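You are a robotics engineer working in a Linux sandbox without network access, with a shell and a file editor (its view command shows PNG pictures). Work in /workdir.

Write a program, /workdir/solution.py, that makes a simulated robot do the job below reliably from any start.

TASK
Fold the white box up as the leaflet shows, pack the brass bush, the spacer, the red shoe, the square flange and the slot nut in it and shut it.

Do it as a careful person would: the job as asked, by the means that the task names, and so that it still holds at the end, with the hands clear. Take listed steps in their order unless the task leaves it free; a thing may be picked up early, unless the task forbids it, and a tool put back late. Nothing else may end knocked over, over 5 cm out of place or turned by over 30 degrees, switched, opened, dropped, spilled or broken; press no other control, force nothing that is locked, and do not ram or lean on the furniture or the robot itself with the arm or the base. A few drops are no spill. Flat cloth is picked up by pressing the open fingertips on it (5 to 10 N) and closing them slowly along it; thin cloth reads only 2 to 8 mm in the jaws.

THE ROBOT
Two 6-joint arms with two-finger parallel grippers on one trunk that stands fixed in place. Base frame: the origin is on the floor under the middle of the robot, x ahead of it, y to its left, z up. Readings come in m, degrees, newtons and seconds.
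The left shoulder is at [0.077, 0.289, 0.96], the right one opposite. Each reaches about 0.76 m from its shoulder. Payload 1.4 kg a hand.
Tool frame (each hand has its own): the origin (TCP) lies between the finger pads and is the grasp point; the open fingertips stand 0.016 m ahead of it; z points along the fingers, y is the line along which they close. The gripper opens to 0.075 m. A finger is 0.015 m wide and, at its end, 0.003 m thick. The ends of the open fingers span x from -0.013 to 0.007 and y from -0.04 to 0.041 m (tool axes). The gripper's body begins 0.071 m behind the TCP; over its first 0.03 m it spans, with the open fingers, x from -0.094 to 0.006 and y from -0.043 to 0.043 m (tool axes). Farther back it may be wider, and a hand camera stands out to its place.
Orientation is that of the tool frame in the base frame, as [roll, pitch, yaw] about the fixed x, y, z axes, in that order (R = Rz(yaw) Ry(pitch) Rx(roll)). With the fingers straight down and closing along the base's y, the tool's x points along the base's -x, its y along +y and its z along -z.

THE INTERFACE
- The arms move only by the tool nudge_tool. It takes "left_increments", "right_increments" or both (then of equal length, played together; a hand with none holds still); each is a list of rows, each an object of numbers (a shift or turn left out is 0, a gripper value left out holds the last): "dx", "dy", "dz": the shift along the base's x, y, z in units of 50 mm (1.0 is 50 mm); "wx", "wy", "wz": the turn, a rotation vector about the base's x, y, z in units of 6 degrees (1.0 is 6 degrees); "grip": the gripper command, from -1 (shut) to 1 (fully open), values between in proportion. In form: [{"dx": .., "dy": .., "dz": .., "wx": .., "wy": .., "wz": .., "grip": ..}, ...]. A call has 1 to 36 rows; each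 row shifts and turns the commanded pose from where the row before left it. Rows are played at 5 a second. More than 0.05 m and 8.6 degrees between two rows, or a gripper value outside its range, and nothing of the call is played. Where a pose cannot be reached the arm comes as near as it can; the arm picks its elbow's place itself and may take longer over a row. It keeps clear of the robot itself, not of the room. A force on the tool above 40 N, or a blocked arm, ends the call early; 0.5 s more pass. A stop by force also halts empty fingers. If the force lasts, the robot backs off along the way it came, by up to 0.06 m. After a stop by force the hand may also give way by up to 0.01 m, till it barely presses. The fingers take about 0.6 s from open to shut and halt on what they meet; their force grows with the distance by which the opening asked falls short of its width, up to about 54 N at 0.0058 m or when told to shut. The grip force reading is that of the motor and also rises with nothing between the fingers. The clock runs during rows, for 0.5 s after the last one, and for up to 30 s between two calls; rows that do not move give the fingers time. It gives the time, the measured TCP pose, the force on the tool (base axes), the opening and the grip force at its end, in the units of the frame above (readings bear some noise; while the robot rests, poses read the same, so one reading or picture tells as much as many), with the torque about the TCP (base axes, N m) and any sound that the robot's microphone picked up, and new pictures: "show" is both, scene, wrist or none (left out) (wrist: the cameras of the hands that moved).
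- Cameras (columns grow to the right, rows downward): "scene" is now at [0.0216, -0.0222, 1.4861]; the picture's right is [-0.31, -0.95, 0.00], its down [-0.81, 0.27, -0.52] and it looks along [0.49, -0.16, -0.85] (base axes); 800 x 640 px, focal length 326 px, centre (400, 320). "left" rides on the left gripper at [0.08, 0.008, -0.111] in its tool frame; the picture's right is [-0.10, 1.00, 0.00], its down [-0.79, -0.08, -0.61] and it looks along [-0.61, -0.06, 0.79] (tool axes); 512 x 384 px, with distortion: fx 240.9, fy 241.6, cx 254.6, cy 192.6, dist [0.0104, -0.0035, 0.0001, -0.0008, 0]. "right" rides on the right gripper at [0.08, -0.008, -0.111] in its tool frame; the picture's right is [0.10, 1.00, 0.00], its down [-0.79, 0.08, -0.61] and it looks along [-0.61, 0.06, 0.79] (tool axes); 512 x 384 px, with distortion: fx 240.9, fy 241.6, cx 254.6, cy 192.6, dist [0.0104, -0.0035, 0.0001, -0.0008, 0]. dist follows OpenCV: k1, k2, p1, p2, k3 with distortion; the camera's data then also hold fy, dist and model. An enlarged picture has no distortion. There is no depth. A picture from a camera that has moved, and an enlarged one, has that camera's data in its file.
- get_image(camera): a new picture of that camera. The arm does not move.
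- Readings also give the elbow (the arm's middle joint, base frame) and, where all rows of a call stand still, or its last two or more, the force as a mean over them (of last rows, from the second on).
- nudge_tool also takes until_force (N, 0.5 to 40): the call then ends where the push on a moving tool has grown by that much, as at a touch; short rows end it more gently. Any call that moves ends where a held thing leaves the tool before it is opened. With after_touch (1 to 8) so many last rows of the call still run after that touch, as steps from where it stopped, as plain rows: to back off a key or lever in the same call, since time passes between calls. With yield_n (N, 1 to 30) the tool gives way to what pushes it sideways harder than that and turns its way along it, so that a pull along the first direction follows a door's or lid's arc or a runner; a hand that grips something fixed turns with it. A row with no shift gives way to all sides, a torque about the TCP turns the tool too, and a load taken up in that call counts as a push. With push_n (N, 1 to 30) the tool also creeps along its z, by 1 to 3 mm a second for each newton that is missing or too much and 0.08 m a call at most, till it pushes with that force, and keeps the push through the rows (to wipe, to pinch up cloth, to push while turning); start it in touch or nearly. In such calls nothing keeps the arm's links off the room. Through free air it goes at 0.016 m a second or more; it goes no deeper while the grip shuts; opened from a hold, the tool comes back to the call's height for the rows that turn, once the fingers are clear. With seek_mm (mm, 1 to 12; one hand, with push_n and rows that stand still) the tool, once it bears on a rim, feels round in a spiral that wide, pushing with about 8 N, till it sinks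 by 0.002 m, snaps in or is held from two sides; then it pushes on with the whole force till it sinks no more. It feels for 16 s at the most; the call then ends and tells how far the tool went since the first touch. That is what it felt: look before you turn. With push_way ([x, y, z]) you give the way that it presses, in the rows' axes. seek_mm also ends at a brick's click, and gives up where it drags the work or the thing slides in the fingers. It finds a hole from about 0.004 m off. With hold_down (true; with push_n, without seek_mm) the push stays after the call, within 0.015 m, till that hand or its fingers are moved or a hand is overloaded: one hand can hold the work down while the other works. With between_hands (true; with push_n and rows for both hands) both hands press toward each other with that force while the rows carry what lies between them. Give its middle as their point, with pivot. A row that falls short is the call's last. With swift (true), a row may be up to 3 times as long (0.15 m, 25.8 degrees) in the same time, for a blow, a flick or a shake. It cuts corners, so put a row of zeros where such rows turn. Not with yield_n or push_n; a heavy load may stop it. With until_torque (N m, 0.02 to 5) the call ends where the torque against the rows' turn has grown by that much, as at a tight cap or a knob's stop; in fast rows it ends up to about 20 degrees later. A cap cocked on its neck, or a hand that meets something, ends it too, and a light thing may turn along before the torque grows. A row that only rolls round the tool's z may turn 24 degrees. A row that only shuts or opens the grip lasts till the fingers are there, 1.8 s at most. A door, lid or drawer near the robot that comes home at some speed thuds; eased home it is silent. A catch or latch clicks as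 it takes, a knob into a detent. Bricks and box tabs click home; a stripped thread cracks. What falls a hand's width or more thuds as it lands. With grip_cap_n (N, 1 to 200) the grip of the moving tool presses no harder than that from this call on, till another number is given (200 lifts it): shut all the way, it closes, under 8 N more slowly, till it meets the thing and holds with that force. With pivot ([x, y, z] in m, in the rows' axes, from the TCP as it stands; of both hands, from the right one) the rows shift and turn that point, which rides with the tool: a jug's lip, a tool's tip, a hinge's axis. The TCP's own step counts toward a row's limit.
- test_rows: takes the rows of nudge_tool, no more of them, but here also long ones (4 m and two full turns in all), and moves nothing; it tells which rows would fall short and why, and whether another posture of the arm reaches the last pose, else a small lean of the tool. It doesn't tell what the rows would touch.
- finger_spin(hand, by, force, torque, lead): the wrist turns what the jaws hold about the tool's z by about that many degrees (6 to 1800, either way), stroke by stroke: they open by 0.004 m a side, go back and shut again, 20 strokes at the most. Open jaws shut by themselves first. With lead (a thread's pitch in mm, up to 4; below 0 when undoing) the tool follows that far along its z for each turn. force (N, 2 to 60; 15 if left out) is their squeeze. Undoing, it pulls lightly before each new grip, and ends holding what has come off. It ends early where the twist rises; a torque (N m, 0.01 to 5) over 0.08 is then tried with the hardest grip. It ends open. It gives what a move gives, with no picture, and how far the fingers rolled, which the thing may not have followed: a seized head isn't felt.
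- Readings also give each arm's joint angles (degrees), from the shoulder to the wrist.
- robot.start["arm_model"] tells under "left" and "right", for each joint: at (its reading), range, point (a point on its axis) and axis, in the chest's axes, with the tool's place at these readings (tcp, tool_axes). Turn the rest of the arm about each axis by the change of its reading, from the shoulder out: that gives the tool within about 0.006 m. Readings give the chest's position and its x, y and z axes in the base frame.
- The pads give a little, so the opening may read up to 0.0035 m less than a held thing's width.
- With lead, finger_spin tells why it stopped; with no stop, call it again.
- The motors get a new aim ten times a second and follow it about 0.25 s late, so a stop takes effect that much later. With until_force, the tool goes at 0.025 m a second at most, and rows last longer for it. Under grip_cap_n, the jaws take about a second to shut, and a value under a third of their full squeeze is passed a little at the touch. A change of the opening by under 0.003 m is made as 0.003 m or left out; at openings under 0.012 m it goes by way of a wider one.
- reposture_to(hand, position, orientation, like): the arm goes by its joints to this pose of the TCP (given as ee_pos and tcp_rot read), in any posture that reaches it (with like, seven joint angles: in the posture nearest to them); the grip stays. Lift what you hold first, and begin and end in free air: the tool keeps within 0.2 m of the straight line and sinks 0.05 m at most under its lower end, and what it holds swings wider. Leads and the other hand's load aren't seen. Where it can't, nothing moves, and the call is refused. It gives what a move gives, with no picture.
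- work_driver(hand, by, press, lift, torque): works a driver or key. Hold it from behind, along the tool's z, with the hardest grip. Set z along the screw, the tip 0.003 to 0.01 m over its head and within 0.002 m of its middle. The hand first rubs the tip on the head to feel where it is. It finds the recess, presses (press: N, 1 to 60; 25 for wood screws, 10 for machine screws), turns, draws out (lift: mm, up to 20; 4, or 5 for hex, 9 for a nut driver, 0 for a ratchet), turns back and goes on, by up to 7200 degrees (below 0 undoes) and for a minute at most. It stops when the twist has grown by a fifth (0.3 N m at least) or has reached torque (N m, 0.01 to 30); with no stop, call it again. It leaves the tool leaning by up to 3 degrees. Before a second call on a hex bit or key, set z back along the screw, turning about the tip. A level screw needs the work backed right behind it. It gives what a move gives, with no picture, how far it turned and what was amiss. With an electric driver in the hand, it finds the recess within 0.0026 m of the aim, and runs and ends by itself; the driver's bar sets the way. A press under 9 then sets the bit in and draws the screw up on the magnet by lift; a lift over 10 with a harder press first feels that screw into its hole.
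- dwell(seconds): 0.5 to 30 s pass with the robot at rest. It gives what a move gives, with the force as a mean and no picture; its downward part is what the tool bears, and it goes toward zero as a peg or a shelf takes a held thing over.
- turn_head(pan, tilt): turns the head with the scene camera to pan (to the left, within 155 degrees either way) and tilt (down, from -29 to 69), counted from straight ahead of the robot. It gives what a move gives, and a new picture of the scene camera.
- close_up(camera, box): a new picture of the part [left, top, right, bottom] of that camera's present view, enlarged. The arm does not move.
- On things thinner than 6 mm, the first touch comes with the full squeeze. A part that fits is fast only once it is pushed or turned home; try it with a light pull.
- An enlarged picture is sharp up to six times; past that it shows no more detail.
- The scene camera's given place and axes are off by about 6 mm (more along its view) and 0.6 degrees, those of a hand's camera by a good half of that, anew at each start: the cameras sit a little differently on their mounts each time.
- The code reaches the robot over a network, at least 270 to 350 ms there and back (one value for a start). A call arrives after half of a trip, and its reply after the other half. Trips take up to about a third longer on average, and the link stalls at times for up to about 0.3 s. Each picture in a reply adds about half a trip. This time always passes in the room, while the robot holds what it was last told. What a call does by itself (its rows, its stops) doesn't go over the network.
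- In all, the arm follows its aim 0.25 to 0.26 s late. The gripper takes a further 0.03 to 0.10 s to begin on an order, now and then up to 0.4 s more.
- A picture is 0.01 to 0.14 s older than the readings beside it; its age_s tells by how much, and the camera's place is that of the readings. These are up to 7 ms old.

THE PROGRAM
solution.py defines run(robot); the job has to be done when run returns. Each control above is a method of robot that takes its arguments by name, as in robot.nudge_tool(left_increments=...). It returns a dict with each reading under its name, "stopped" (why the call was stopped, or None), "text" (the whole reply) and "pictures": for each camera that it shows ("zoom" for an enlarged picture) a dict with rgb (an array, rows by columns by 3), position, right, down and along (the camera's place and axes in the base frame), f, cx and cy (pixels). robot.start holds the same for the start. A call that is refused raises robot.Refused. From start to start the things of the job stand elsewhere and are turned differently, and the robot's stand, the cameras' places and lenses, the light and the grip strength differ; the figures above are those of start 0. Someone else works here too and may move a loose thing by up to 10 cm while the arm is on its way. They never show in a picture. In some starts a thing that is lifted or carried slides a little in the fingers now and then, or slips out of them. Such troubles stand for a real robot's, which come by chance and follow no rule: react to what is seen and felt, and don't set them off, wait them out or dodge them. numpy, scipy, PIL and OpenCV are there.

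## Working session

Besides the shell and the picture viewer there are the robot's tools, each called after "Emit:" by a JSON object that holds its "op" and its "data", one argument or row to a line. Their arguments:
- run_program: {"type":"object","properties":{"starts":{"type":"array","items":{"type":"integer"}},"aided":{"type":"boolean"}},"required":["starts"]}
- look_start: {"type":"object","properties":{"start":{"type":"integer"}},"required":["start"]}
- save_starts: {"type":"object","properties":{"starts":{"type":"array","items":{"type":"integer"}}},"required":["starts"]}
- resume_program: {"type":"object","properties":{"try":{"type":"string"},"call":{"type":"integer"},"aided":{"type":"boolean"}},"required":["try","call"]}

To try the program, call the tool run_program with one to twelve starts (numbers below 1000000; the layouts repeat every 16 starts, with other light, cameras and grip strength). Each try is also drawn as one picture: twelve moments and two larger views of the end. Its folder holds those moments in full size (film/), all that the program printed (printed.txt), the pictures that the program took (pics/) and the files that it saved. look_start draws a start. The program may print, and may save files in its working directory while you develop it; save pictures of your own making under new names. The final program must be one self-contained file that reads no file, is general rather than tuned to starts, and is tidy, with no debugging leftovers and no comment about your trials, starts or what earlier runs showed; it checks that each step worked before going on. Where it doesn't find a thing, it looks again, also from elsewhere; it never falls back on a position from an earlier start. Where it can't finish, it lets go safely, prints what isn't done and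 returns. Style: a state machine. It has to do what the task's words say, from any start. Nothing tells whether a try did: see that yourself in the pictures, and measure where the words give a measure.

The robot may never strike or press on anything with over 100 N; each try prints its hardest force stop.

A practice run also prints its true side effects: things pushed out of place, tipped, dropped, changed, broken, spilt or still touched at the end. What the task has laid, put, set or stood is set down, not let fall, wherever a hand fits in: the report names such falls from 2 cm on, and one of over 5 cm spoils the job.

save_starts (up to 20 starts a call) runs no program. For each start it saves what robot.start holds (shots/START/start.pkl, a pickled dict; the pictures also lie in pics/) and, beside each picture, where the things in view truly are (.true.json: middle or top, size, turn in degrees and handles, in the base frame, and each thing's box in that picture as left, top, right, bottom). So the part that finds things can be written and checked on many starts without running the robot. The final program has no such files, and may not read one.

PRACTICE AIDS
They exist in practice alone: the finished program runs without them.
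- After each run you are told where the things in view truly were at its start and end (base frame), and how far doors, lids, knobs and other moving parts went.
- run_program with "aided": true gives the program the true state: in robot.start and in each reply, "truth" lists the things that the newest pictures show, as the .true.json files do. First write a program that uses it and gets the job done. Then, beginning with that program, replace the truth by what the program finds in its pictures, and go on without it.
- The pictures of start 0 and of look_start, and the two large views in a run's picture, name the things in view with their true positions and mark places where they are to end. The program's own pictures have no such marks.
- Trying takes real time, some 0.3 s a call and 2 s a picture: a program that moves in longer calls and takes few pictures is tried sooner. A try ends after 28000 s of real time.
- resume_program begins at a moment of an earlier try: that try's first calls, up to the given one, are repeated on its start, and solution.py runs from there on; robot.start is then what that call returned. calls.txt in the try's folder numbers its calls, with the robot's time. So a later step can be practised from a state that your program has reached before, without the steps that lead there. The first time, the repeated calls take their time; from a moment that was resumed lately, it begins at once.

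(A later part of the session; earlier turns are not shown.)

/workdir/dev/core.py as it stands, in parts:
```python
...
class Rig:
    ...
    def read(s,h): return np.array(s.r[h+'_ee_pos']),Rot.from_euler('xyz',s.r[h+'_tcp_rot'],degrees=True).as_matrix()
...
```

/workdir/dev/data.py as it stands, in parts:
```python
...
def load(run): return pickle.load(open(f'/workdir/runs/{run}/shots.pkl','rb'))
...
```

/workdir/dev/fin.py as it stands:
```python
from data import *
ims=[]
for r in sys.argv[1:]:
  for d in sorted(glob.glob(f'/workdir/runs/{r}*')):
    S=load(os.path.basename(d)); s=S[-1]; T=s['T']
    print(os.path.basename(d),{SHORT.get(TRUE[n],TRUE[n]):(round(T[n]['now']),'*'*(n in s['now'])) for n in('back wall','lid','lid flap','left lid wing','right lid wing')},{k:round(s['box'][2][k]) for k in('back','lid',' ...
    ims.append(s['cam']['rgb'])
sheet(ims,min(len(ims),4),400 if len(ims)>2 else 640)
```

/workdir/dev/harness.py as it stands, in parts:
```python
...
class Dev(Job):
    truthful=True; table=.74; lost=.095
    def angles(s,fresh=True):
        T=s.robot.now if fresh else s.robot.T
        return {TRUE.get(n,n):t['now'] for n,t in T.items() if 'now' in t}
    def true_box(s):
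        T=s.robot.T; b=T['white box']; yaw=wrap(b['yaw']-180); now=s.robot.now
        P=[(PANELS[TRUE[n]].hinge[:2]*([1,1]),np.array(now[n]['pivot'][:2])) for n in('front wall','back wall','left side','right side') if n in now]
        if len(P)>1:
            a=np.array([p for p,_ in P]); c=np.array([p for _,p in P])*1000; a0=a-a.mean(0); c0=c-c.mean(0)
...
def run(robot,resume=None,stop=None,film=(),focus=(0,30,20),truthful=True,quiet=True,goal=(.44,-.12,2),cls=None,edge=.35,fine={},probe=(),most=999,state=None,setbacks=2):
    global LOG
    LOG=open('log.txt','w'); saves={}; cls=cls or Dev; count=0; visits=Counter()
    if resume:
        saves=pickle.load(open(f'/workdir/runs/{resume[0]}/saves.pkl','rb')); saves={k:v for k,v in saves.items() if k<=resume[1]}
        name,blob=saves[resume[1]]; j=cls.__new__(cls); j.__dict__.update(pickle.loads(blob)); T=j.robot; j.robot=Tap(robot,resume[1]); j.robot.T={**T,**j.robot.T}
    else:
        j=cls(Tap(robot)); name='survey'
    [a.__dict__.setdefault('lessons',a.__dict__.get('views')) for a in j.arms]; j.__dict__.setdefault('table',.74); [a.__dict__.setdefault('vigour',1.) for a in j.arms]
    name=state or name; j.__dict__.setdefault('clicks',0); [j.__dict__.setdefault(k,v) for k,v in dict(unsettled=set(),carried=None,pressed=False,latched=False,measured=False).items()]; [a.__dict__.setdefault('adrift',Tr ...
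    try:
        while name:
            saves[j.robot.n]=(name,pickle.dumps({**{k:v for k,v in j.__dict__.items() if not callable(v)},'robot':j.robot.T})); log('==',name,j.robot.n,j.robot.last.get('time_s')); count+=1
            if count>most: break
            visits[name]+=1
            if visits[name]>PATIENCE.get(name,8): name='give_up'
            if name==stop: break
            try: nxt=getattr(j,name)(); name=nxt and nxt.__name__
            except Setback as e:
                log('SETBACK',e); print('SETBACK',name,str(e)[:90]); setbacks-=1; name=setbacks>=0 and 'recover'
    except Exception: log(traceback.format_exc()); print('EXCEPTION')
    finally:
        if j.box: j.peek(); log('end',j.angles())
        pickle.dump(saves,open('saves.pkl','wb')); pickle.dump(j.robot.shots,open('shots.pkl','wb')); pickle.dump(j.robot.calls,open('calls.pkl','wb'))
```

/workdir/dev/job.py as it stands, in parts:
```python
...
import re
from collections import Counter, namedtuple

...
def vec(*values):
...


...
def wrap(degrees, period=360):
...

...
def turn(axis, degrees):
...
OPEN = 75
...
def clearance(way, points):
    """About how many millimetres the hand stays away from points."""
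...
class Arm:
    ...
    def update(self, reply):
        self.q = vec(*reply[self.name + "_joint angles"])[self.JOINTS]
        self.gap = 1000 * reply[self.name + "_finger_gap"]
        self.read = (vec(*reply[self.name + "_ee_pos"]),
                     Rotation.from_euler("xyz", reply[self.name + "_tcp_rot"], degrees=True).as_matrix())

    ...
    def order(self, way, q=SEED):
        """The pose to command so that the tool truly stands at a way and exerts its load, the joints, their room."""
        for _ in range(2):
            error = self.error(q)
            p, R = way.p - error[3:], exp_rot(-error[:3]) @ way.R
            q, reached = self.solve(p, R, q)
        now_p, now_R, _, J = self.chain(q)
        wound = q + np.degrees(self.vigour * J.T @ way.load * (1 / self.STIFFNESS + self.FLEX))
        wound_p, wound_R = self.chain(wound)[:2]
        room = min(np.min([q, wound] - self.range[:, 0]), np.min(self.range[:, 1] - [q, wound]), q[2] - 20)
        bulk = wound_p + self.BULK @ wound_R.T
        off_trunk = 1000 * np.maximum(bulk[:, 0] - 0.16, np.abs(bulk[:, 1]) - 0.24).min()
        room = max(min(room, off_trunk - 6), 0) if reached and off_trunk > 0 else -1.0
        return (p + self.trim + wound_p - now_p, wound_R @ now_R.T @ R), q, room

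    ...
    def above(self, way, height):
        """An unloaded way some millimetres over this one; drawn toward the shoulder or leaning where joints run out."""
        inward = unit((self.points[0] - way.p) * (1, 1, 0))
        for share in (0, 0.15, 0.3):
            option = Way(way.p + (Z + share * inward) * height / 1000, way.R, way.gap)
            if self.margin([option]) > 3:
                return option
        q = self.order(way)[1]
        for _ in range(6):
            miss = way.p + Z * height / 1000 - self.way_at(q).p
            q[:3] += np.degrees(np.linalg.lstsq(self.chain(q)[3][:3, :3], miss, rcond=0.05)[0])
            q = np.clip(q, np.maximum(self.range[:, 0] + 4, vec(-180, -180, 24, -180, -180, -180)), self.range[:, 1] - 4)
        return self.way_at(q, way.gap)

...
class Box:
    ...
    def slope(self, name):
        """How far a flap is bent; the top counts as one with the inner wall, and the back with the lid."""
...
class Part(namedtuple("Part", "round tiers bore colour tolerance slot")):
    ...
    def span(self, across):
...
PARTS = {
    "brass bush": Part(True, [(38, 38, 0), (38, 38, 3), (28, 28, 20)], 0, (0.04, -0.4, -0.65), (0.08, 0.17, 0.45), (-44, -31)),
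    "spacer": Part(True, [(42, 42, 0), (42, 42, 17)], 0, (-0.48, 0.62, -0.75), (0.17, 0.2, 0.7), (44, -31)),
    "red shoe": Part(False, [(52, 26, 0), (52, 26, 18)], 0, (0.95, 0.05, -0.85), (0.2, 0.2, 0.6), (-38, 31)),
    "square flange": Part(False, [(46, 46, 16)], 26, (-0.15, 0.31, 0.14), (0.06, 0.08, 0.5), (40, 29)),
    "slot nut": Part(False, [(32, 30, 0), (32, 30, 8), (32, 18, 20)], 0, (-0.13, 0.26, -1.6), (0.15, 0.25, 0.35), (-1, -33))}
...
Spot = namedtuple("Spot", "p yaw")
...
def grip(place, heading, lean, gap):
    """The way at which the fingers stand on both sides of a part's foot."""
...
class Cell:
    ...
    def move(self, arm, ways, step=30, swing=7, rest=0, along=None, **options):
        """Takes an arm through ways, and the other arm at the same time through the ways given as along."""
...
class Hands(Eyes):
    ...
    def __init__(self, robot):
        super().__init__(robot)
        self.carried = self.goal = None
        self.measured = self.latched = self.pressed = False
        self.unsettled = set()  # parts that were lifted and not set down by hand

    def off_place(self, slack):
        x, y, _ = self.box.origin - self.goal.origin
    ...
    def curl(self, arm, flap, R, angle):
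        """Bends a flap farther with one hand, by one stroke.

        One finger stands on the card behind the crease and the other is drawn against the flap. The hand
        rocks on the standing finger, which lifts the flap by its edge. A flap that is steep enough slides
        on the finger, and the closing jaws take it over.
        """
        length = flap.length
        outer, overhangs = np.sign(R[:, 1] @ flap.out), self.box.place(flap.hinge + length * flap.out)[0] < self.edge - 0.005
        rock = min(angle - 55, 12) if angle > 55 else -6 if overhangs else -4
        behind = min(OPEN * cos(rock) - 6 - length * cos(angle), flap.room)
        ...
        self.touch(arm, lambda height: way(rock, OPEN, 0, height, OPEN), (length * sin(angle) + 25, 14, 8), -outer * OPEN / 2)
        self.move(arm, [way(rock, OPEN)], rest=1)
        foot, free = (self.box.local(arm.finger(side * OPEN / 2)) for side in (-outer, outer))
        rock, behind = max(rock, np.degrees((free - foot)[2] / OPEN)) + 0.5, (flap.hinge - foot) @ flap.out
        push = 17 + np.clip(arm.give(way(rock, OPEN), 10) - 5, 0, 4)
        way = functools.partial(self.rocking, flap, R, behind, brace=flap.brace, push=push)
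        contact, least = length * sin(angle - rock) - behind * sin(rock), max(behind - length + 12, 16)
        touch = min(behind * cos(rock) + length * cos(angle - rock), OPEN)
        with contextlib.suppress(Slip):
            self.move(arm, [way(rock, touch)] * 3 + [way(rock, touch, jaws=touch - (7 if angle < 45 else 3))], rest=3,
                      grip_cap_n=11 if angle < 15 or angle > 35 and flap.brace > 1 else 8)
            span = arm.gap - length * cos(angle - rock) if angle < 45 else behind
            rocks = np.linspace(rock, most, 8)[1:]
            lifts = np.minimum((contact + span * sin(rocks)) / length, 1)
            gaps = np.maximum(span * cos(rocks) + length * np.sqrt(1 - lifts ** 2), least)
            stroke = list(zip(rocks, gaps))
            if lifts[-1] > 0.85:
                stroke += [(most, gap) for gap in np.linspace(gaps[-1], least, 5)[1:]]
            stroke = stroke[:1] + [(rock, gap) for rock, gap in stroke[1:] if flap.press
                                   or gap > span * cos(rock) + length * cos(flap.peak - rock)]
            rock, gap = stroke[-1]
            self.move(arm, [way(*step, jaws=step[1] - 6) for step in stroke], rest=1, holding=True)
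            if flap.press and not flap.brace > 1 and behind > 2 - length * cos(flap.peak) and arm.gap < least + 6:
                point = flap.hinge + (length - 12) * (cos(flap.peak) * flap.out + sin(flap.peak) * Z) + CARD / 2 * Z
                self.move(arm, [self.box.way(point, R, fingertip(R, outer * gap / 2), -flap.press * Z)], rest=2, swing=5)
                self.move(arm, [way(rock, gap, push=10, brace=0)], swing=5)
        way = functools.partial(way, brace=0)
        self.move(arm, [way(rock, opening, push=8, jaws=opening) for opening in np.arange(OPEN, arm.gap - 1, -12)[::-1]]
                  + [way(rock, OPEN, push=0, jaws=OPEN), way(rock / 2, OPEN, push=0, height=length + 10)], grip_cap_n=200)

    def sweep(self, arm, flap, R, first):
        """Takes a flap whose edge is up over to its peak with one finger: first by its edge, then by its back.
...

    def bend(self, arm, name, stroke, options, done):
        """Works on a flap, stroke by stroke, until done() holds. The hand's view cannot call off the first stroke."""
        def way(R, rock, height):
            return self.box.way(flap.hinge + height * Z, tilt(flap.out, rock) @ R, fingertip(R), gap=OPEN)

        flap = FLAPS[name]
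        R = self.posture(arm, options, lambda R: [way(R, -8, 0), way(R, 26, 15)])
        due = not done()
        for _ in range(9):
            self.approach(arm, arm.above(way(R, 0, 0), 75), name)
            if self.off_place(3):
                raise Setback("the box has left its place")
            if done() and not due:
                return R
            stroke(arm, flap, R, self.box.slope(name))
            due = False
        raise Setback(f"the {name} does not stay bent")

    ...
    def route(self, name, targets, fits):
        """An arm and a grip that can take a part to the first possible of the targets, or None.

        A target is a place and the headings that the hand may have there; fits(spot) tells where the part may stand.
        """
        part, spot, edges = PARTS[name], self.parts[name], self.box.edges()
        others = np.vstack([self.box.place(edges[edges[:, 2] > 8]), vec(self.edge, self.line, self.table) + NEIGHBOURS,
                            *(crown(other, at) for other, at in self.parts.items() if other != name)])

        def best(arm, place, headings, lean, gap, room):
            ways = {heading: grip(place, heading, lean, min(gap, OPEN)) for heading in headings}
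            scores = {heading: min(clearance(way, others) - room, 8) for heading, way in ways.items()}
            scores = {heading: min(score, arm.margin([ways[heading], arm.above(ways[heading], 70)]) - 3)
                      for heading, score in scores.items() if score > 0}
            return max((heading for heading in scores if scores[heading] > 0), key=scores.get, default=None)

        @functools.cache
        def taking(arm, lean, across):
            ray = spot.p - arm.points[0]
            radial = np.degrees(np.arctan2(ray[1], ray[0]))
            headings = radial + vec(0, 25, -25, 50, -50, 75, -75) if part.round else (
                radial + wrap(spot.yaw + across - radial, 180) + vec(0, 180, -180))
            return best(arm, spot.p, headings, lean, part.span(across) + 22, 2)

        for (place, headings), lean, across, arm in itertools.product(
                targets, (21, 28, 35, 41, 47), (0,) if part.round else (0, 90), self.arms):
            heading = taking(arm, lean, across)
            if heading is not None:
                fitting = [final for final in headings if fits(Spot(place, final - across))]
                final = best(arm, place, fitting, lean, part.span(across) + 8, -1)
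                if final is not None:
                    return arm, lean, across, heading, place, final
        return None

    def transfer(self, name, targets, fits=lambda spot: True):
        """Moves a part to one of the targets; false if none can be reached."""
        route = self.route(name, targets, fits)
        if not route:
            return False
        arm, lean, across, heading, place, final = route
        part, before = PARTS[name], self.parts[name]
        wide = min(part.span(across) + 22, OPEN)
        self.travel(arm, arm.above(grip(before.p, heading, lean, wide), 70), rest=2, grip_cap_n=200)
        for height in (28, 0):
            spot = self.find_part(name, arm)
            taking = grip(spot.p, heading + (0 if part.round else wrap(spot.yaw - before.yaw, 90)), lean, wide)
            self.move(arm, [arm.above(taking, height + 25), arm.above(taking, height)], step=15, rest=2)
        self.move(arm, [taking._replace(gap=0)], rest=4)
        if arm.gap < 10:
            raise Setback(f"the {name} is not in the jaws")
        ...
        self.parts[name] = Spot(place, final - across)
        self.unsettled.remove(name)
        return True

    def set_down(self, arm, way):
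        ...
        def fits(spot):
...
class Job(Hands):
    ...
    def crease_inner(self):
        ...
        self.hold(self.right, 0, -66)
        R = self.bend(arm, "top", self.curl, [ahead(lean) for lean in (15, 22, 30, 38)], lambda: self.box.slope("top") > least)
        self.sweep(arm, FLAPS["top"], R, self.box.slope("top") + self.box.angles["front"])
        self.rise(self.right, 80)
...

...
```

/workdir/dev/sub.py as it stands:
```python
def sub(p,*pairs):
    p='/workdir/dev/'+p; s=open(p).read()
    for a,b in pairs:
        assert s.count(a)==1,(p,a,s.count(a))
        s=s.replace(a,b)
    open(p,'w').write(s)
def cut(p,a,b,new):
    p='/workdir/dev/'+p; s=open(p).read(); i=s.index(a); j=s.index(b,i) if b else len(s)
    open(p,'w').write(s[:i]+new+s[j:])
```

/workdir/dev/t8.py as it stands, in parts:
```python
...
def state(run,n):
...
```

```bash
cd /workdir/dev; cat > /tmp/e1.py <<'EOF'
exec(open('/workdir/dev/sub.py').read())
sub('harness.py',("lost=.095","lost=.15"),("dict(unsettled=set(),","dict(tries=Counter(),unsettled=set(),"))
sub('src/a_base.py',
 ("np.min(self.range[:, 1] - [q, wound]), q[2] - 20)","np.min(self.range[:, 1] - [q, wound]), q[2] / 2 - 10)"),
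 ("""        self.gap = 1000 * reply[self.name + "_finger_gap"]
""","""        self.gap, self.squeeze = 1000 * reply[self.name + "_finger_gap"], reply[self.name + "_grip_force"]
"""),
 ("vec(-180, -180, 24, -180, -180, -180)","vec(-180, -180, 28, -180, -180, -180)"))
sub('src/e_job.py',
 ("""        self.unsettled = set()  # parts that were lifted and not set down by hand
""","""        self.unsettled = set()  # parts that were lifted and not set down by hand
        self.tries = Counter()  # tries at each part since it was last set down
"""),
 ('''        """Bends a flap farther with one hand, by one stroke.
''','''        """Bends a flap farther with one hand, by one stroke; true if the jaws were felt to hold it to the end.
'''),
 ("""        with contextlib.suppress(Slip):
            self.move(arm, [way(rock, touch)] * 3""","""        held = False
        with contextlib.suppress(Slip):
            self.move(arm, [way(rock, touch)] * 3"""),
 ("""rest=1, holding=True)
            if flap.press and""","""rest=1, holding=True)
            held = arm.squeeze > 2.5
            if flap.press and"""),
 ("""height=length + 10)], grip_cap_n=200)
""","""height=length + 10)], grip_cap_n=200)
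        return held
"""),
 ('''    def bend(self, arm, name, stroke, options, done):
        """Works on a flap, stroke by stroke, until done() holds. The hand's view cannot call off the first stroke."""
''','''    def bend(self, arm, name, stroke, options, done, once=False):
        """Works on a flap, stroke by stroke, until done() holds or, with once, until one stroke has held.

        The hand's view cannot call off the first stroke.
        """
'''),
 ("        due = not done()\n","        due, held = not done(), False\n"),
 ("""            if done() and not due:
                return R
            stroke(arm, flap, R, self.box.slope(name))
            due = False
""","""            if done() and not due or once and held:
                return R
            due, held = False, stroke(arm, flap, R, self.box.slope(name))
"""))
cut('src/e_job.py',"        def best(arm, place, headings, lean, gap, room):","    def transfer(",'''        def best(arm, place, headings, lean, gap, room):
            """The heading that leaves the hand and the joints the most room, and how many degrees the joints have."""
            options = [(0, 0, None)]
            for heading in headings:
                way = grip(place, heading, lean, min(gap, OPEN))
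                spare = min(clearance(way, others) - room, 8)
                margin = arm.margin([way, arm.above(way, 70)]) if spare > 0 else 0
                if margin > 3:
                    options.append((min(spare, margin - 3), margin, heading))
            return max(options)[:0:-1]

        takings = []
        for lean, across, arm in itertools.product((21, 28, 35, 41, 47), (0,) if part.round else (0, 90), self.arms):
            ray = spot.p - arm.points[0]
            radial = np.degrees(np.arctan2(ray[1], ray[0]))
            headings = radial + vec(0, 25, -25, 50, -50, 75, -75) if part.round else (
                radial + wrap(spot.yaw + across - radial, 180) + vec(0, 180, -180))
            heading, margin = best(arm, spot.p, headings, lean, part.span(across) + 22, 2)
            if margin:
                takings.append((margin < 10, arm, lean, across, heading))
        takings = deque(sorted(takings, key=lambda taking: taking[0]))
        takings.rotate(-2 * max(self.tries[name] - 1, 0))
        for (place, headings), (_, arm, lean, across, heading) in itertools.product(targets, takings):
            fitting = [final for final in headings if fits(Spot(place, final - across))]
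            final, margin = best(arm, place, fitting, lean, part.span(across) + 8, -1)
            if margin:
                return arm, lean, across, heading, place, final
        return None

''')
sub('src/e_job.py',
 ("""        part, before = PARTS[name], self.parts[name]
        wide =""","""        part, before = PARTS[name], self.parts[name]
        self.tries[name] += 1
        wide ="""),
 ("""        self.unsettled.remove(name)
""","""        self.unsettled.remove(name)
        del self.tries[name]
"""),
 ("""        A target is a place and the headings that the hand may have there; fits(spot) tells where the part may stand.
""","""        A target is a place and the headings that the hand may have there; fits(spot) tells where the part may stand.
        Grips that leave the joints room come first; after repeated failures other grips take their turn.
"""))
sub('src/a_base.py',("from collections import Counter, namedtuple","from collections import Counter, deque, namedtuple"))
sub('src/f_job.py',("""lambda: self.box.slope("top") > least)""","""
                      lambda: self.box.slope("top") > least, once=True)"""),("(15, 22, 30, 38)], \n","(15, 22, 30, 38)],\n"))
EOF
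python3 /tmp/e1.py; python3 -c "import harness"; grep -n "once=True" -B2 job.py; cat t8.py | head -30; cat ../solution.py
```

```text
1485-        self.hold(self.right, 0, -66)
1486-        R = self.bend(arm, "top", self.curl, [ahead(lean) for lean in (15, 22, 30, 38)],
1487:                      lambda: self.box.slope("top") > least, once=True)
from data import *
def draw(v,box,cam=None):
    im=v.camera['rgb'].copy(); im=cv2.resize(im,None,fx=2,fy=2,interpolation=cv2.INTER_CUBIC)
    e=v.edges(box,cam or v.camera,2); uv=project(cam or v.camera,e.points)
    for (x,y),c in zip(uv*2+.5,e.clear): cv2.circle(im,(int(x),int(y)),1,(0,255,0) if c>.3 else (255,0,0),-1)
    return im
def state(run,n):
    saves=pickle.load(open(f'/workdir/runs/{run}/saves.pkl','rb')); n=max(k for k in saves if k<=n)
    j=Job.__new__(Job); j.__dict__.update(pickle.loads(saves[n][1])); return j
import sys; sys.path.insert(0,'/workdir/dev'); import harness
def run(robot): harness.run(robot,most=110,setbacks=6)
```

```bash
cd /workdir/dev; grep -n "^== pack\|^== make_room\|^route\|SETBACK" ../runs/120_start37/log.txt | head -30; cat > /tmp/t1.py <<'EOF'
import sys; sys.path.insert(0,'/workdir/dev')
from t8 import *
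import time,collections
for run in ('120_start37','120_start35','117_start38','117_start32'):
    saves=pickle.load(open(f'/workdir/runs/{run}/saves.pkl','rb'))
    ns=[n for n,(nm,_) in saves.items() if nm in('pack','make_room')][:3]
    for n in ns:
        j=state(run,n); j.tries=collections.Counter()
        def tr(name,targets,fits=lambda s:True):
            t=time.time(); r=j.route(name,targets,fits); print(run,n,name,j.parts[name].p.round(2),r and (r[0].name,r[1],r[2],round(r[3]),round(r[5])),round(time.time()-t,1)); return bool(r)
        j.transfer=tr
        try: getattr(j,saves[n][0])()
        except Setback as e: print(e)
EOF
python3 /tmp/t1.py
```

```text
276:== pack 400 997.0
277:route brass bush ('left', 21, 0, -2, -9) 0.7
278:SETBACK the brass bush is no longer in its place
284:== pack 408 1014.8
285:route brass bush ('left', 21, 0, -2, -9) 0.4
286:SETBACK the brass bush is no longer in its place
292:== pack 416 1031.5
293:route brass bush ('left', 21, 0, -2, -9) 0.6
294:SETBACK the brass bush is no longer in its place
300:== pack 424 1049.2
301:route brass bush ('left', 21, 0, -2, -9) 0.7
302:SETBACK the brass bush is no longer in its place
308:== pack 432 1066.9
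309:route brass bush ('left', 21, 0, -2, -9) 0.7
312:SETBACK a move was stopped (stopped in row 7 (left hand): the force on the tool passed its limit at 40 N (the readings are from after the stop); the commanded pose is now the measured one)
315:SETBACK a move was stopped (stopped in row 2 (left hand): the force on the tool passed its limit at 40 N (the readings are from after the stop); the commanded pose is now the measured one)
322:== pack 445 1092.1
323:route brass bush ('left', 21, 0, -2, -9) 0.6
326:SETBACK a move was stopped (stopped in row 7 (left hand): the force on the tool passed its limit at 40 N (the readings are from after the stop); the commanded pose is now the measured one)
120_start37 400 brass bush [0.7 0.3 0.7] ('left', 28, 0, -2, -9) 6.0
120_start37 408 brass bush [0.7 0.3 0.7] ('left', 28, 0, -2, -9) 6.3
120_start37 416 brass bush [0.7 0.3 0.7] ('left', 28, 0, -2, -9) 5.5
120_start35 26 square flange [0.5 0.1 0.7] ('left', 21, 0, 4, -20) 5.5
120_start35 41 red shoe [0.6 0.1 0.7] ('left', 35, 0, -42, 20) 10.3
120_start35 56 brass bush [0.4 0.1 0.7] ('left', 21, 0, -84, -20) 0.9
117_start38 26 square flange [0.5 0.1 0.7] ('left', 21, 0, 6, -20) 4.2
117_start38 41 brass bush [0.5 0.  0.7] ('left', 21, 0, -32, 20) 1.2
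117_start38 56 slot nut [ 0.4 -0.   0.7] ('left', 21, 0, -45, -20) 4.4
117_start32 24 square flange [0.5 0.  0.7] ('left', 21, 0, 46, 0) 6.4
117_start32 39 slot nut [0.7 0.  0.7] ('left', 47, 0, 8, -20) 10.0
117_start32 54 red shoe [ 0.5 -0.1  0.7] ('left', 35, 90, -69, 0) 7.5
```

```bash
cd /workdir/dev; cat > /tmp/e1.py <<'EOF'
exec(open('/workdir/dev/sub.py').read())
sub('src/e_job.py',
 ("""                margin = arm.margin([way, arm.above(way, 70)]) if spare > 0 else 0
""","""                margin = arm.margin([way, arm.above(way, 70)]) if spare > 0 and arm.margin([way]) > 3 else 0
"""),("margin < 10, arm","margin < 12, arm"))
EOF
python3 /tmp/e1.py; python3 -c "import harness"; python3 /tmp/t1.py
```

```text
120_start37 400 brass bush [0.7 0.3 0.7] ('left', 28, 0, -2, -9) 2.2
120_start37 408 brass bush [0.7 0.3 0.7] ('left', 28, 0, -2, -9) 1.4
120_start37 416 brass bush [0.7 0.3 0.7] ('left', 28, 0, -2, -9) 1.5
120_start35 26 square flange [0.5 0.1 0.7] ('left', 21, 0, 4, -20) 1.1
120_start35 41 red shoe [0.6 0.1 0.7] ('left', 35, 0, -42, 20) 1.6
120_start35 56 brass bush [0.4 0.1 0.7] ('left', 21, 0, -84, -20) 1.0
117_start38 26 square flange [0.5 0.1 0.7] ('left', 21, 0, 6, -20) 1.0
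117_start38 41 brass bush [0.5 0.  0.7] ('left', 21, 0, -32, 20) 1.2
117_start38 56 slot nut [ 0.4 -0.   0.7] ('left', 21, 0, -45, -20) 1.7
117_start32 24 square flange [0.5 0.  0.7] ('left', 21, 0, 46, 0) 2.1
117_start32 39 slot nut [0.7 0.  0.7] ('left', 47, 0, 8, -20) 2.3
117_start32 54 red shoe [ 0.5 -0.1  0.7] ('left', 35, 90, -69, 0) 2.7
```

Emit:
{"op": "run_program", "data": {
  "starts": [42,43,44,45],
  "aided": true
}}

```text
start 42: the program ran to its end; ended at 1522 s after 601 calls; force stops 0; side effects: none; picture: runs/121_start42/film.png
truly, at the start (base frame, m): white box middle [0.499, -0.251, 0.741], turned -149.0 degrees; brass bush middle [0.387, 0.101, 0.75], turned 76.0 degrees; spacer middle [0.647, 0.194, 0.748], turned 85.0 degrees; red shoe middle [0.64, 0.026, 0.749], turned -14.0 degrees; square flange middle [0.403, 0.031, 0.748], turned -95.0 degrees; slot nut middle [0.57, 0.181, 0.75], turned -174.0 degrees; white box right front ear middle [0.349, -0.216, 0.741], turned to -0.0 degrees (shut 90.0, open 0.0); white box inner wall middle [0.416, -0.112, 0.741], turned to 0.0 degrees (shut 90.0, open 0.0); white box wall top middle [0.43, -0.136, 0.741], turned to -0.0 degrees (shut 90.0, open 0.0); white box front wall middle [0.445, -0.16, 0.741], turned to -0.0 degrees (shut 90.0, open 0.0); white box right side middle [0.404, -0.308, 0.741], turned to 0.0 degrees (shut 90.0, open 0.0); white box left front ear middle [0.539, -0.102, 0.741], turned to -0.0 degrees (shut 90.0, open 0.0); black collet nut middle [0.439, 0.444, 0.752], turned 0.0 degrees; black collet nut middle [0.439, 0.529, 0.752], turned 0.0 degrees; black collet nut middle [0.439, 0.359, 0.752], turned 0.0 degrees; white box left side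 middle [0.595, -0.194, 0.741], turned to 0.0 degrees (shut 90.0, open 0.0)
truly, at the end (base frame, m): white box middle [0.445, -0.102, 0.741], turned -179.0 degrees; brass bush middle [0.399, -0.134, 0.753], turned 102.0 degrees; white box inside top [0.445, -0.104, 0.743], turned -179.0 degrees; spacer middle [0.486, -0.131, 0.751], turned 85.0 degrees; red shoe middle [0.406, -0.072, 0.752], turned 1.0 degrees; square flange middle [0.483, -0.071, 0.751], turned 1.0 degrees; slot nut middle [0.441, -0.133, 0.753], turned -179.0 degrees; black collet nut middle [0.439, 0.529, 0.752], turned 0.0 degrees; black collet nut middle [0.439, 0.444, 0.752], turned 0.0 degrees; black collet nut middle [0.439, 0.359, 0.752], turned 0.0 degrees; spring collet middle [0.559, 0.414, 0.762], turned 0.0 degrees; yellow marker ring middle [0.439, 0.749, 0.747], turned 0.0 degrees; spring collet middle [0.559, 0.359, 0.762], turned 0.0 degrees; white box right back ear middle [0.388, -0.182, 0.766], turned to 89.5 degrees (shut 90.0, open 0.0); collet stand middle [0.559, 0.359, 0.748], turned -90.0 degrees; spring collet middle [0.559, 0.304, 0.762], turned 0.0 degrees
truly, parts that move: white box right front ear turns from 90 (shut) to 0 (open) degrees: -0 at the start, -78.8 to 154.8 on the way, 89.6 at the end; white box inner wall turns from 90 (shut) to 0 (open) degrees: 0 at the start, -0.2 to 110.3 on the way, 91 at the end; white box wall top turns from 90 (shut) to 0 (open) degrees: -0 at the start, -0.1 to 127.1 on the way, 89.6 at the end; white box front wall turns from 90 (shut) to 0 (open) degrees: -0 at the start, -0.2 to 90.6 on the way, 89.5 at the end; white box right side turns from 90 (shut) to 0 (open) degrees: 0 at the start, 0 to 161.1 on the way, 90.3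 at the end; white box left front ear turns from 90 (shut) to 0 (open) degrees: -0 at the start, -78.5 to 148.6 on the way, 89.6 at the end; white box left side turns from 90 (shut) to 0 (open) degrees: 0 at the start, 0 to 161.1 on the way, 89.1 at the end; white box right back ear turns from 90 (shut) to 0 (open) degrees: 0 at the start, -78.9 to 159.1 on the way, 89.5 at the end

start 43: the program ran to its end; ended at 1560 s after 617 calls; force stops 0; side effects: none; picture: runs/121_start43/film.png
truly, at the start (base frame, m): white box middle [0.484, -0.326, 0.741], turned -164.0 degrees; brass bush middle [0.444, 0.153, 0.75], turned -116.0 degrees; white box inside top [0.485, -0.328, 0.743], turned -164.0 degrees; spacer middle [0.564, 0.021, 0.748], turned -126.0 degrees; red shoe middle [0.337, -0.132, 0.749], turned -180.0 degrees; square flange middle [0.395, -0.055, 0.748], turned -72.0 degrees; slot nut middle [0.524, -0.045, 0.75], turned -177.0 degrees; white box right front ear middle [0.348, -0.253, 0.741], turned to -0.0 degrees (shut 90.0, open 0.0); black collet nut middle [0.389, 0.429, 0.752], turned 0.0 degrees; black collet nut middle [0.389, 0.344, 0.752], turned 0.0 degrees; white box right side middle [0.377, -0.356, 0.741], turned to 0.0 degrees (shut 90.0, open 0.0); black collet nut middle [0.389, 0.259, 0.752], turned 0.0 degrees; white box front wall middle [0.455, -0.224, 0.741], turned to -0.0 degrees (shut 90.0, open 0.0); white box wall top middle [0.447, -0.197, 0.741], turned to -0.0 degrees (shut 90.0, open 0.0); white box inner wall middle [0.44, -0.17, 0.741], turned to 0.0 degrees (shut 90.0, open 0.0); spring collet middle [0.509, 0.314, 0.762], turned 0.0 degrees
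truly, at the end (base frame, m): white box middle [0.411, -0.121, 0.741], turned -175.0 degrees; brass bush middle [0.371, -0.156, 0.753], turned -103.0 degrees; white box inside top [0.411, -0.122, 0.743], turned -175.0 degrees; spacer middle [0.459, -0.148, 0.751], turned -96.0 degrees; red shoe middle [0.371, -0.093, 0.752], turned -175.0 degrees; square flange middle [0.448, -0.088, 0.751], turned 5.0 degrees; slot nut middle [0.414, -0.154, 0.753], turned -175.0 degrees; black collet nut middle [0.389, 0.429, 0.752], turned 0.0 degrees; black collet nut middle [0.389, 0.344, 0.752], turned 0.0 degrees; yellow marker ring middle [0.389, 0.649, 0.747], turned 0.0 degrees; black collet nut middle [0.389, 0.259, 0.752], turned 0.0 degrees; white box right back ear middle [0.36, -0.204, 0.766], turned to 89.4 degrees (shut 90.0, open 0.0); spring collet middle [0.509, 0.314, 0.762], turned 0.0 degrees; white box back wall middle [0.419, -0.203, 0.766], turned to 87.5 degrees (shut 90.0, open 0.0); spring collet middle [0.509, 0.259, 0.762], turned 0.0 degrees; collet stand middle [0.509, 0.259, 0.748], turned -90.0 degrees
truly, parts that move: white box right front ear turns from 90 (shut) to 0 (open) degrees: -0 at the start, -78.3 to 154.7 on the way, 89.6 at the end; white box right side turns from 90 (shut) to 0 (open) degrees: 0 at the start, 0 to 161 on the way, 89.9 at the end; white box front wall turns from 90 (shut) to 0 (open) degrees: -0 at the start, -0.2 to 90.6 on the way, 89.4 at the end; white box wall top turns from 90 (shut) to 0 (open) degrees: -0 at the start, -0 to 127.8 on the way, 89.4 at the end; white box inner wall turns from 90 (shut) to 0 (open) degrees: 0 at the start, -0.2 to 107.4 on the way, 90.2 at the end; white box right back ear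 turns from 90 (shut) to 0 (open) degrees: 0 at the start, -78.2 to 159 on the way, 89.4 at the end; white box right lid wing turns from 90 (shut) to 0 (open) degrees: 0 at the start, 0 to 172 on the way, 96.5 at the end; white box back wall turns from 90 (shut) to 0 (open) degrees: -0 at the start, -0.4 to 90.5 on the way, 87.5 at the end
SETBACK make_room what the jaws held has slipped out
SETBACK fold_back_ears a move was stopped (right hand out of reach, approached as far as the arm can: row 2 (row 
SETBACK recover a move was stopped (left hand out of reach, approached as far as the arm can: row 3 (row 3
SETBACK recover a move was stopped (left hand out of reach, approached as far as the arm can: row 1 (row 1
SETBACK recover a move was stopped (left hand out of reach, approached as far as the arm can: row 1 (row 1
SETBACK recover a move was stopped (left hand out of reach, approached as far as the arm can: row 1 (row 1

start 44: the program ran to its end; ended at 1413 s after 537 calls; force stops 0; side effects: none; picture: runs/121_start44/film.png
truly, at the start (base frame, m): white box middle [0.477, -0.137, 0.741], turned 165.0 degrees; brass bush middle [0.665, 0.299, 0.75], turned 50.0 degrees; white box inside top [0.476, -0.139, 0.743], turned 165.0 degrees; spacer middle [0.622, 0.19, 0.748], turned -124.0 degrees; red shoe middle [0.548, 0.212, 0.749], turned 56.0 degrees; square flange middle [0.462, 0.211, 0.748], turned -67.0 degrees; slot nut middle [0.403, 0.3, 0.75], turned 87.0 degrees; white box right side middle [0.369, -0.108, 0.741], turned to -0.0 degrees (shut 90.0, open 0.0); white box right front ear middle [0.397, -0.004, 0.741], turned to -0.0 degrees (shut 90.0, open 0.0); white box right back ear middle [0.342, -0.21, 0.741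], turned to 0.0 degrees (shut 90.0, open 0.0); black collet nut middle [0.439, 0.459, 0.752], turned 0.0 degrees; white box front wall middle [0.504, -0.034, 0.741], turned to -0.0 degrees (shut 90.0, open 0.0); white box wall top middle [0.512, -0.007, 0.741], turned to -0.0 degrees (shut 90.0, open 0.0); spring collet middle [0.559, 0.404, 0.762], turned 0.0 degrees; white box back wall middle [0.449, -0.24, 0.741], turned to -0.0 degrees (shut 90.0, open 0.0); white box inner wall middle [0.519, 0.019, 0.741], turned to -0.0 degrees (shut 90.0, open 0.0)
truly, at the end (base frame, m): white box middle [0.438, -0.116, 0.741], turned 180.0 degrees; brass bush middle [0.399, -0.146, 0.753], turned 50.0 degrees; white box inside top [0.438, -0.118, 0.743], turned 180.0 degrees; spacer middle [0.481, -0.144, 0.751], turned -126.0 degrees; red shoe middle [0.4, -0.082, 0.752], turned -1.0 degrees; square flange middle [0.482, -0.086, 0.751], turned -91.0 degrees; slot nut middle [0.439, -0.147, 0.753], turned 0.0 degrees; black collet nut middle [0.439, 0.459, 0.752], turned 0.0 degrees; black collet nut middle [0.439, 0.544, 0.752], turned 0.0 degrees; black collet nut middle [0.439, 0.629, 0.752], turned 0.0 degrees; spring collet middle [0.559, 0.514, 0.762], turned 0.0 degrees; spring collet middle [0.559, 0.459, 0.762], turned 0.0 degrees; spring collet middle [0.559, 0.404, 0.762], turned 0.0 degrees; collet stand middle [0.559, 0.459, 0.748], turned -90.0 degrees; white box right back ear middle [0.379, -0.194, 0.766], turned to 89.4 degrees (shut 90.0, open 0.0); white box back wall middle [0.438, -0.198, 0.766], turned to 87.6 degrees (shut 90.0, open 0.0)
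truly, parts that move: white box right side turns from 90 (shut) to 0 (open) degrees: -0 at the start, -0 to 161 on the way, 89.6 at the end; white box right front ear turns from 90 (shut) to 0 (open) degrees: -0 at the start, -78 to 152.7 on the way, 89.6 at the end; white box right back ear turns from 90 (shut) to 0 (open) degrees: 0 at the start, -77.9 to 159.8 on the way, 89.4 at the end; white box front wall turns from 90 (shut) to 0 (open) degrees: -0 at the start, -0.2 to 90.6 on the way, 89.4 at the end; white box wall top turns from 90 (shut) to 0 (open) degrees: -0 at the start, -0 to 120.3 on the way, 86.2 at the end; white box back wall turns from 90 (shut) to 0 (open) degrees: -0 at the start, -0.4 to 90.5 on the way, 87.6 at the end; white box inner wall turns from 90 (shut) to 0 (open) degrees: -0 at the start, -0.1 to 111.2 on the way, 92.9 at the end; white box lid flap turns from 90 (shut) to 0 (open) degrees: 0 at the start, 0 to 115.9 on the way, 85.2 at the end
SETBACK pack the red shoe is no longer in its place

start 45: the program ran to its end; ended at 1601 s after 640 calls; force stops 1, the hardest at 40 N; side effects: none; picture: runs/121_start45/film.png
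truly, at the start (base frame, m): white box middle [0.463, -0.19, 0.741], turned 165.0 degrees; brass bush middle [0.328, 0.061, 0.75], turned -40.0 degrees; white box inside top [0.462, -0.192, 0.743], turned 165.0 degrees; spacer middle [0.64, 0.074, 0.748], turned -23.0 degrees; red shoe middle [0.474, 0.103, 0.749], turned 55.0 degrees; square flange middle [0.465, 0.174, 0.748], turned -103.0 degrees; slot nut middle [0.408, 0.031, 0.75], turned -2.0 degrees; black collet nut middle [0.339, 0.529, 0.752], turned 0.0 degrees; white box right side middle [0.355, -0.162, 0.741], turned to 0.0 degrees (shut 90.0, open 0.0); black collet nut middle [0.339, 0.444, 0.752], turned 0.0 degrees; white box right back ear middle [0.329, -0.265, 0.741], turned to 0.0 degrees (shut 90.0, open 0.0); white box right front ear middle [0.382, -0.058, 0.741], turned to -0.0 degrees (shut 90.0, open 0.0); spring collet middle [0.459, 0.414, 0.762], turned 0.0 degrees; white box back wall middle [0.436, -0.293, 0.741], turned to -0.0 degrees (shut 90.0, open 0.0); black collet nut middle [0.339, 0.359, 0.752], turned 0.0 degrees; white box front wall middle [0.489, -0.087, 0.741], turned to -0.0 degrees (shut 90.0, open 0.0)
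truly, at the end (base frame, m): white box middle [0.397, -0.104, 0.741], turned 177.0 degrees; brass bush middle [0.353, -0.134, 0.753], turned -13.0 degrees; white box inside top [0.397, -0.106, 0.743], turned 177.0 degrees; spacer middle [0.44, -0.137, 0.751], turned -14.0 degrees; red shoe middle [0.361, -0.074, 0.752], turned 87.0 degrees; square flange middle [0.438, -0.075, 0.751], turned -3.0 degrees; slot nut middle [0.397, -0.135, 0.753], turned -3.0 degrees; black collet nut middle [0.339, 0.529, 0.752], turned 0.0 degrees; black collet nut middle [0.339, 0.444, 0.752], turned 0.0 degrees; black collet nut middle [0.339, 0.359, 0.752], turned 0.0 degrees; spring collet middle [0.459, 0.414, 0.762], turned 0.0 degrees; spring collet middle [0.459, 0.359, 0.762], turned 0.0 degrees; collet stand middle [0.459, 0.359, 0.748], turned -90.0 degrees; yellow marker ring middle [0.339, 0.749, 0.747], turned 0.0 degrees; spring collet middle [0.459, 0.304, 0.762], turned 0.0 degrees; countersink middle [0.559, 0.414, 0.788], turned 0.0 degrees
truly, parts that move: white box right side turns from 90 (shut) to 0 (open) degrees: 0 at the start, 0 to 161.2 on the way, 90.3 at the end; white box right back ear turns from 90 (shut) to 0 (open) degrees: 0 at the start, -78.8 to 160.9 on the way, 89.4 at the end; white box right front ear turns from 90 (shut) to 0 (open) degrees: -0 at the start, -78.8 to 153.3 on the way, 89.6 at the end; white box back wall turns from 90 (shut) to 0 (open) degrees: -0 at the start, -1 to 90.5 on the way, 87.4 at the end; white box front wall turns from 90 (shut) to 0 (open) degrees: -0 at the start, -0.2 to 90.6 on the way, 89.4 at the end; white box wall top turns from 90 (shut) to 0 (open) degrees: -0 at the start, -0 to 120.6 on the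 way, 89.8 at the end; white box right lid wing turns from 90 (shut) to 0 (open) degrees: 0 at the start, 0 to 172 on the way, 97.7 at the end; white box lid flap turns from 90 (shut) to 0 (open) degrees: 0 at the start, 0 to 119.3 on the way, 85.6 at the end
SETBACK fold_sides the box has left its place
SETBACK fold_back_ears a move was stopped (right hand out of reach, approached as far as the arm can: row 2 (row 
SETBACK recover a move was stopped (stopped in row 2 (left hand): the force on the tool passed its limit a
```

```bash
cd /workdir/dev; python3 fin.py 121; for s in 43 45; do echo "#### $s"; grep -n "SETBACK" ../runs/121_start$s/log.txt | cut -c1-420; done
```

```text
121_start42 {'back': (87, ''), 'lid': (93, ''), 'tuck': (85, ''), 'fW': (97, ''), 'nW': (97, '')} {'back': 88, 'lid': 91, 'tuck': 100} 
121_start43 {'back': (88, '*'), 'lid': (93, ''), 'tuck': (86, ''), 'fW': (95, ''), 'nW': (96, '')} {'back': 88, 'lid': 91, 'tuck': 72} 
121_start44 {'back': (88, '*'), 'lid': (94, ''), 'tuck': (85, ''), 'fW': (94, ''), 'nW': (98, '')} {'back': 93, 'lid': 86, 'tuck': 105} 
121_start45 {'back': (87, ''), 'lid': (94, ''), 'tuck': (86, ''), 'fW': (94, ''), 'nW': (98, '')} {'back': 91, 'lid': 88, 'tuck': 113} 
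#### 43
40:SETBACK what the jaws held has slipped out
227:SETBACK a move was stopped (right hand out of reach, approached as far as the arm can: row 2 (row 2: the arm would meet the other arm; short by 0.004 m and 0.0 degrees))
230:SETBACK a move was stopped (left hand out of reach, approached as far as the arm can: row 3 (row 3: the arm would meet the other arm; short by 0.005 m and 1.0 degrees))
233:SETBACK a move was stopped (left hand out of reach, approached as far as the arm can: row 1 (row 1: the arm would meet the other arm; short by 0.026 m and 0.0 degrees))
236:SETBACK a move was stopped (left hand out of reach, approached as far as the arm can: row 1 (row 1: the arm would meet the other arm; short by 0.022 m and 0.0 degrees))
239:SETBACK a move was stopped (left hand out of reach, approached as far as the arm can: row 1 (row 1: the arm would meet the other arm; short by 0.025 m and 0.0 degrees))
#### 45
160:SETBACK the box has left its place
257:SETBACK a move was stopped (right hand out of reach, approached as far as the arm can: row 2 (row 2: the arm would meet the other arm; short by 0.004 m and 0.0 degrees))
260:SETBACK a move was stopped (stopped in row 2 (left hand): the force on the tool passed its limit at 40 N (the readings are from after the stop); the commanded pose is now the measured one)
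```

View /workdir/dev/tmp/l.png

```text
The path /workdir/dev/tmp/l.png does not exist. Please provide a valid path.
```

```bash
cd /workdir/dev; cat fin.py; ls -la /workdir/tmp /tmp/l.png 2>/dev/null | tail -5; sed -n 216,246p ../runs/121_start43/log.txt | cut -c1-230; echo; sed -n 246,266p ../runs/121_start45/log.txt | cut -c1-230
```

```text
from data import *
ims=[]
for r in sys.argv[1:]:
  for d in sorted(glob.glob(f'/workdir/runs/{r}*')):
    S=load(os.path.basename(d)); s=S[-1]; T=s['T']
    print(os.path.basename(d),{SHORT.get(TRUE[n],TRUE[n]):(round(T[n]['now']),'*'*(n in s['now'])) for n in('back wall','lid','lid flap','left lid wing','right lid wing')},{k:round(s['box'][2][k]) for k in('back','lid','tuck')},s['now'][:30] if 0 else '')
    ims.append(s['cam']['rgb'])
sheet(ims,min(len(ims),4),400 if len(ims)>2 else 640)
-rw-r--r-- 1 agent agent 12324346 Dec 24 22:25 saves.pkl
-rw-r--r-- 1 agent agent        5 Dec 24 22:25 shots.pkl
-rw-r--r-- 1 agent agent      572 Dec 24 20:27 stiff.py
-rw-r--r-- 1 agent agent      909 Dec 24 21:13 t1.py
-rw-r--r-- 1 agent agent      764 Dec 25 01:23 top.py
320 parts [0.22, 0.54, 0.4, 0.57, 0.92, 0.88, 0.84, 0.74, 1.0] 
== fold_back_ears 320 794.4
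322 by l [ 403.5 -134. ] 2.9 [0.86] box[0 0 1] 1 far=89 | 
323 clamp:1083 l [ 1 73  7] [ 1 82  7] g9.2/14 F [ 0  0 -1] ft1 box[-1 -1  2] 1 top=82  
324 clamp:1086 l [ 1 73  1] [ 1 82  1] g9.2/10 F [ -1   1 -11] ft12 box[-1  0  2] 1 inner=96 top=84  
326 by r [ 400.8 -132.6] 3.4 [0.8] box[ 1 -1  2] 1  | 
327 fold_ear:1241 r [  69 -145   20] [  19 -145   25] g49.8/0 F [ 0  0 -2] ft4 box[ 1 -1  2] 1 fB=48  
328 fold_ear:1243 r [128 -59  10] [ 58 -60  17] g69.7/0 F [ 0  3 -2] ft5 box[ 1 -1  2] 1 fB=137  
329 fold_ear:1244 r [ 90 -49  15] [ 69 -49  17] g20.4/0 F [0 1 0] ft5 box[ 1 -1  2] 1 fB=158  
330 fold_ear:1245 r [122 -96  12] [ 53 -96  19] g69.4/0 F [ 0  1 -2] ft4  fB=86  
333 fold_ear:1247 r [111 -51  69] [ 42 -52  77] g69.4/0 F [ 0  1 -1] ft4 box[ 1 -1  2] 1 fB=85  KEYS:{'right hand out of reach, approached as far as the arm can': 'row 2 (row 2: the arm would meet the other arm; short by 0.004 m a
SETBACK a move was stopped (right hand out of reach, approached as far as the arm can: row 2 (row 2: the arm would meet the other arm; short by 0.004 m and 0.0 degrees))
== recover 333 835.4
335 let_go:1344 l [-1 70 -2] [  0 109   0] g38.9/0 F [0 0 0] ft12    KEYS:{'left hand out of reach, approached as far as the arm can': 'row 3 (row 3: the arm would meet the other arm; short by 0.005 m and 1.0 degrees)'} 
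SETBACK a move was stopped (left hand out of reach, approached as far as the arm can: row 3 (row 3: the arm would meet the other arm; short by 0.005 m and 1.0 degrees))
== recover 335 838.2
336 let_go:1344 l [-2 66 -2] [ -2 134   4] g68.6/0 F [ 1 -2 -3] ft13 box[ 1 -4  1] 1 inner=94  
SETBACK a move was stopped (left hand out of reach, approached as far as the arm can: row 1 (row 1: the arm would meet the other arm; short by 0.026 m and 0.0 degrees))
== recover 338 842.3
339 let_go:1344 l [-3 63 -2] [ -2 137   4] g74.5 F [ 0  0 -1] ft15 box[ 1 -5  1] 1   KEYS:{'left hand out of reach, approached as far as the arm can': 'row 1 (row 1: the arm would meet the other arm; short by 0.026 m and 0.0 degre
SETBACK a move was stopped (left hand out of reach, approached as far as the arm can: row 1 (row 1: the arm would meet the other arm; short by 0.022 m and 0.0 degrees))
== recover 341 846.3
342 let_go:1344 l [-2 63 -1] [ -1 137   5] g74.5 F [0 0 0] ft12 box[ 1 -5  1] 1   KEYS:{'left hand out of reach, approached as far as the arm can': 'row 1 (row 1: the arm would meet the other arm; short by 0.022 m and 0.0 degrees)
SETBACK a move was stopped (left hand out of reach, approached as far as the arm can: row 1 (row 1: the arm would meet the other arm; short by 0.025 m and 0.0 degrees))
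== recover 344 850.2
345 let_go:1344 l [-2 63 -1] [ -1 137   5] g74.5 F [0 0 0] ft11 box[ 1 -5  1] 1   KEYS:{'left hand out of reach, approached as far as the arm can': 'row 1 (row 1: the arm would meet the other arm; short by 0.025 m and 0.0 degrees)
347 let_go:1344 r [115 -52  71] [ 41 -52  79] g74.5 F [ 0  1 -3] ft4 box[ 1 -6  2] 1   
== inspect 348 856.6
350 anchor left [ -5.6 -10.1  -8.3  -2.5  -0.6   0.4] [ 0.9 -0.7 -0.3 -0.2 -0.3 -0. ] 1.1
352 anchor right [ 1.6  0.3  1.  -0.3 -0.3  0.4] [ 1.1  0.  -0.  -0.2 -0.   0.2] 1.1
353 locate [ 401.9 -138.9] 3.3 [0.97] box[0 0 2] 1  | 

364 parts [0.61, 0.64, 0.76, 0.38, 0.45, 0.92, 0.95, 0.98, 1.0, 0.89] 
== fold_back_ears 364 894.4
366 by l [ 407.8 -118.8] -2.1 [0.84] box[-9  0  1] -1 far=89 | 
367 clamp:1083 l [ 0 72  6] [ 0 82  6] g9.5/4 F [ 0  0 -1] ft4 box[-9 -5  2] -1 top=84  
368 clamp:1086 l [ 1 72  7] [ 1 81  7] g8.8/34 F [  0   0 -16] ft21 box[-9 -5  2] -1   
370 by r [ 403.1 -117.2] -2.4 [0.83] box[-4 -6  2] -1  | 
371 fold_ear:1241 r [  69 -143   17] [  20 -143   22] g49.8/0 F [ 0 -2  2] ft3 box[-4 -6  2] -1 tilt1 fB=52 back=-1  
372 fold_ear:1243 r [127 -53  10] [ 58 -53  17] g69.9/0 F [0 0 1] ft5 box[-4 -6  2] -1 tilt1 fB=143  
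373 fold_ear:1244 r [ 87 -45  12] [ 67 -45  14] g20.2/0 F [ 0 -2  5] ft3 box[-4 -6  2] -1 fB=160  
374 fold_ear:1245 r [123 -94  10] [ 53 -93  17] g70.4/0 F [ 0 -1  1] ft4 box[-4 -6  2] -1 fB=87  
377 fold_ear:1247 r [113 -48  68] [ 42 -49  76] g70.4/0 F [ 0 -1  2] ft3 box[-4 -6  2] -1 top=85 fB=86  KEYS:{'right hand out of reach, approached as far as the arm can': 'row 2 (row 2: the arm would meet the other arm; short by 0
SETBACK a move was stopped (right hand out of reach, approached as far as the arm can: row 2 (row 2: the arm would meet the other arm; short by 0.004 m and 0.0 degrees))
== recover 377 933.6
379 let_go:1344 l [ 1 68 -2] [ 1 85 -2] g17.3/0 F [0 2 3] ft10 box[-3 -6  1] -1 inner=94 back=0  STOP:row 2 (left hand): the force on the tool passed its limit a KEYS:{'stopped in row 2 (left hand)': 'the force on the tool passed 
SETBACK a move was stopped (stopped in row 2 (left hand): the force on the tool passed its limit at 40 N (the readings are from after the stop); the commanded pose is now the measured one)
== recover 379 936.1
380 let_go:1344 l [ 0 65 -1] [  0 112   1] g47.1/0 F [ 0 -1 -2] ft15 box[-4 -8  1] -1   
382 let_go:1344 r [115 -47  68] [ 40 -48  76] g75.0 F [ 0 -1  1] ft1 box[-4 -8  2] -1   
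== inspect 383 942.7
385 anchor left [-2.7  0.9 -9.7 -0.7  0.2  0.2] [ 0.2  0.2 -0.2 -0.1 -0.1 -0.1] 1.2
387 anchor right [ 2.  -0.8  1.  -0.  -0.3  0.6] [ 1.  -0.4 -0.1  0.2 -0.1  0.5] 1.1
```

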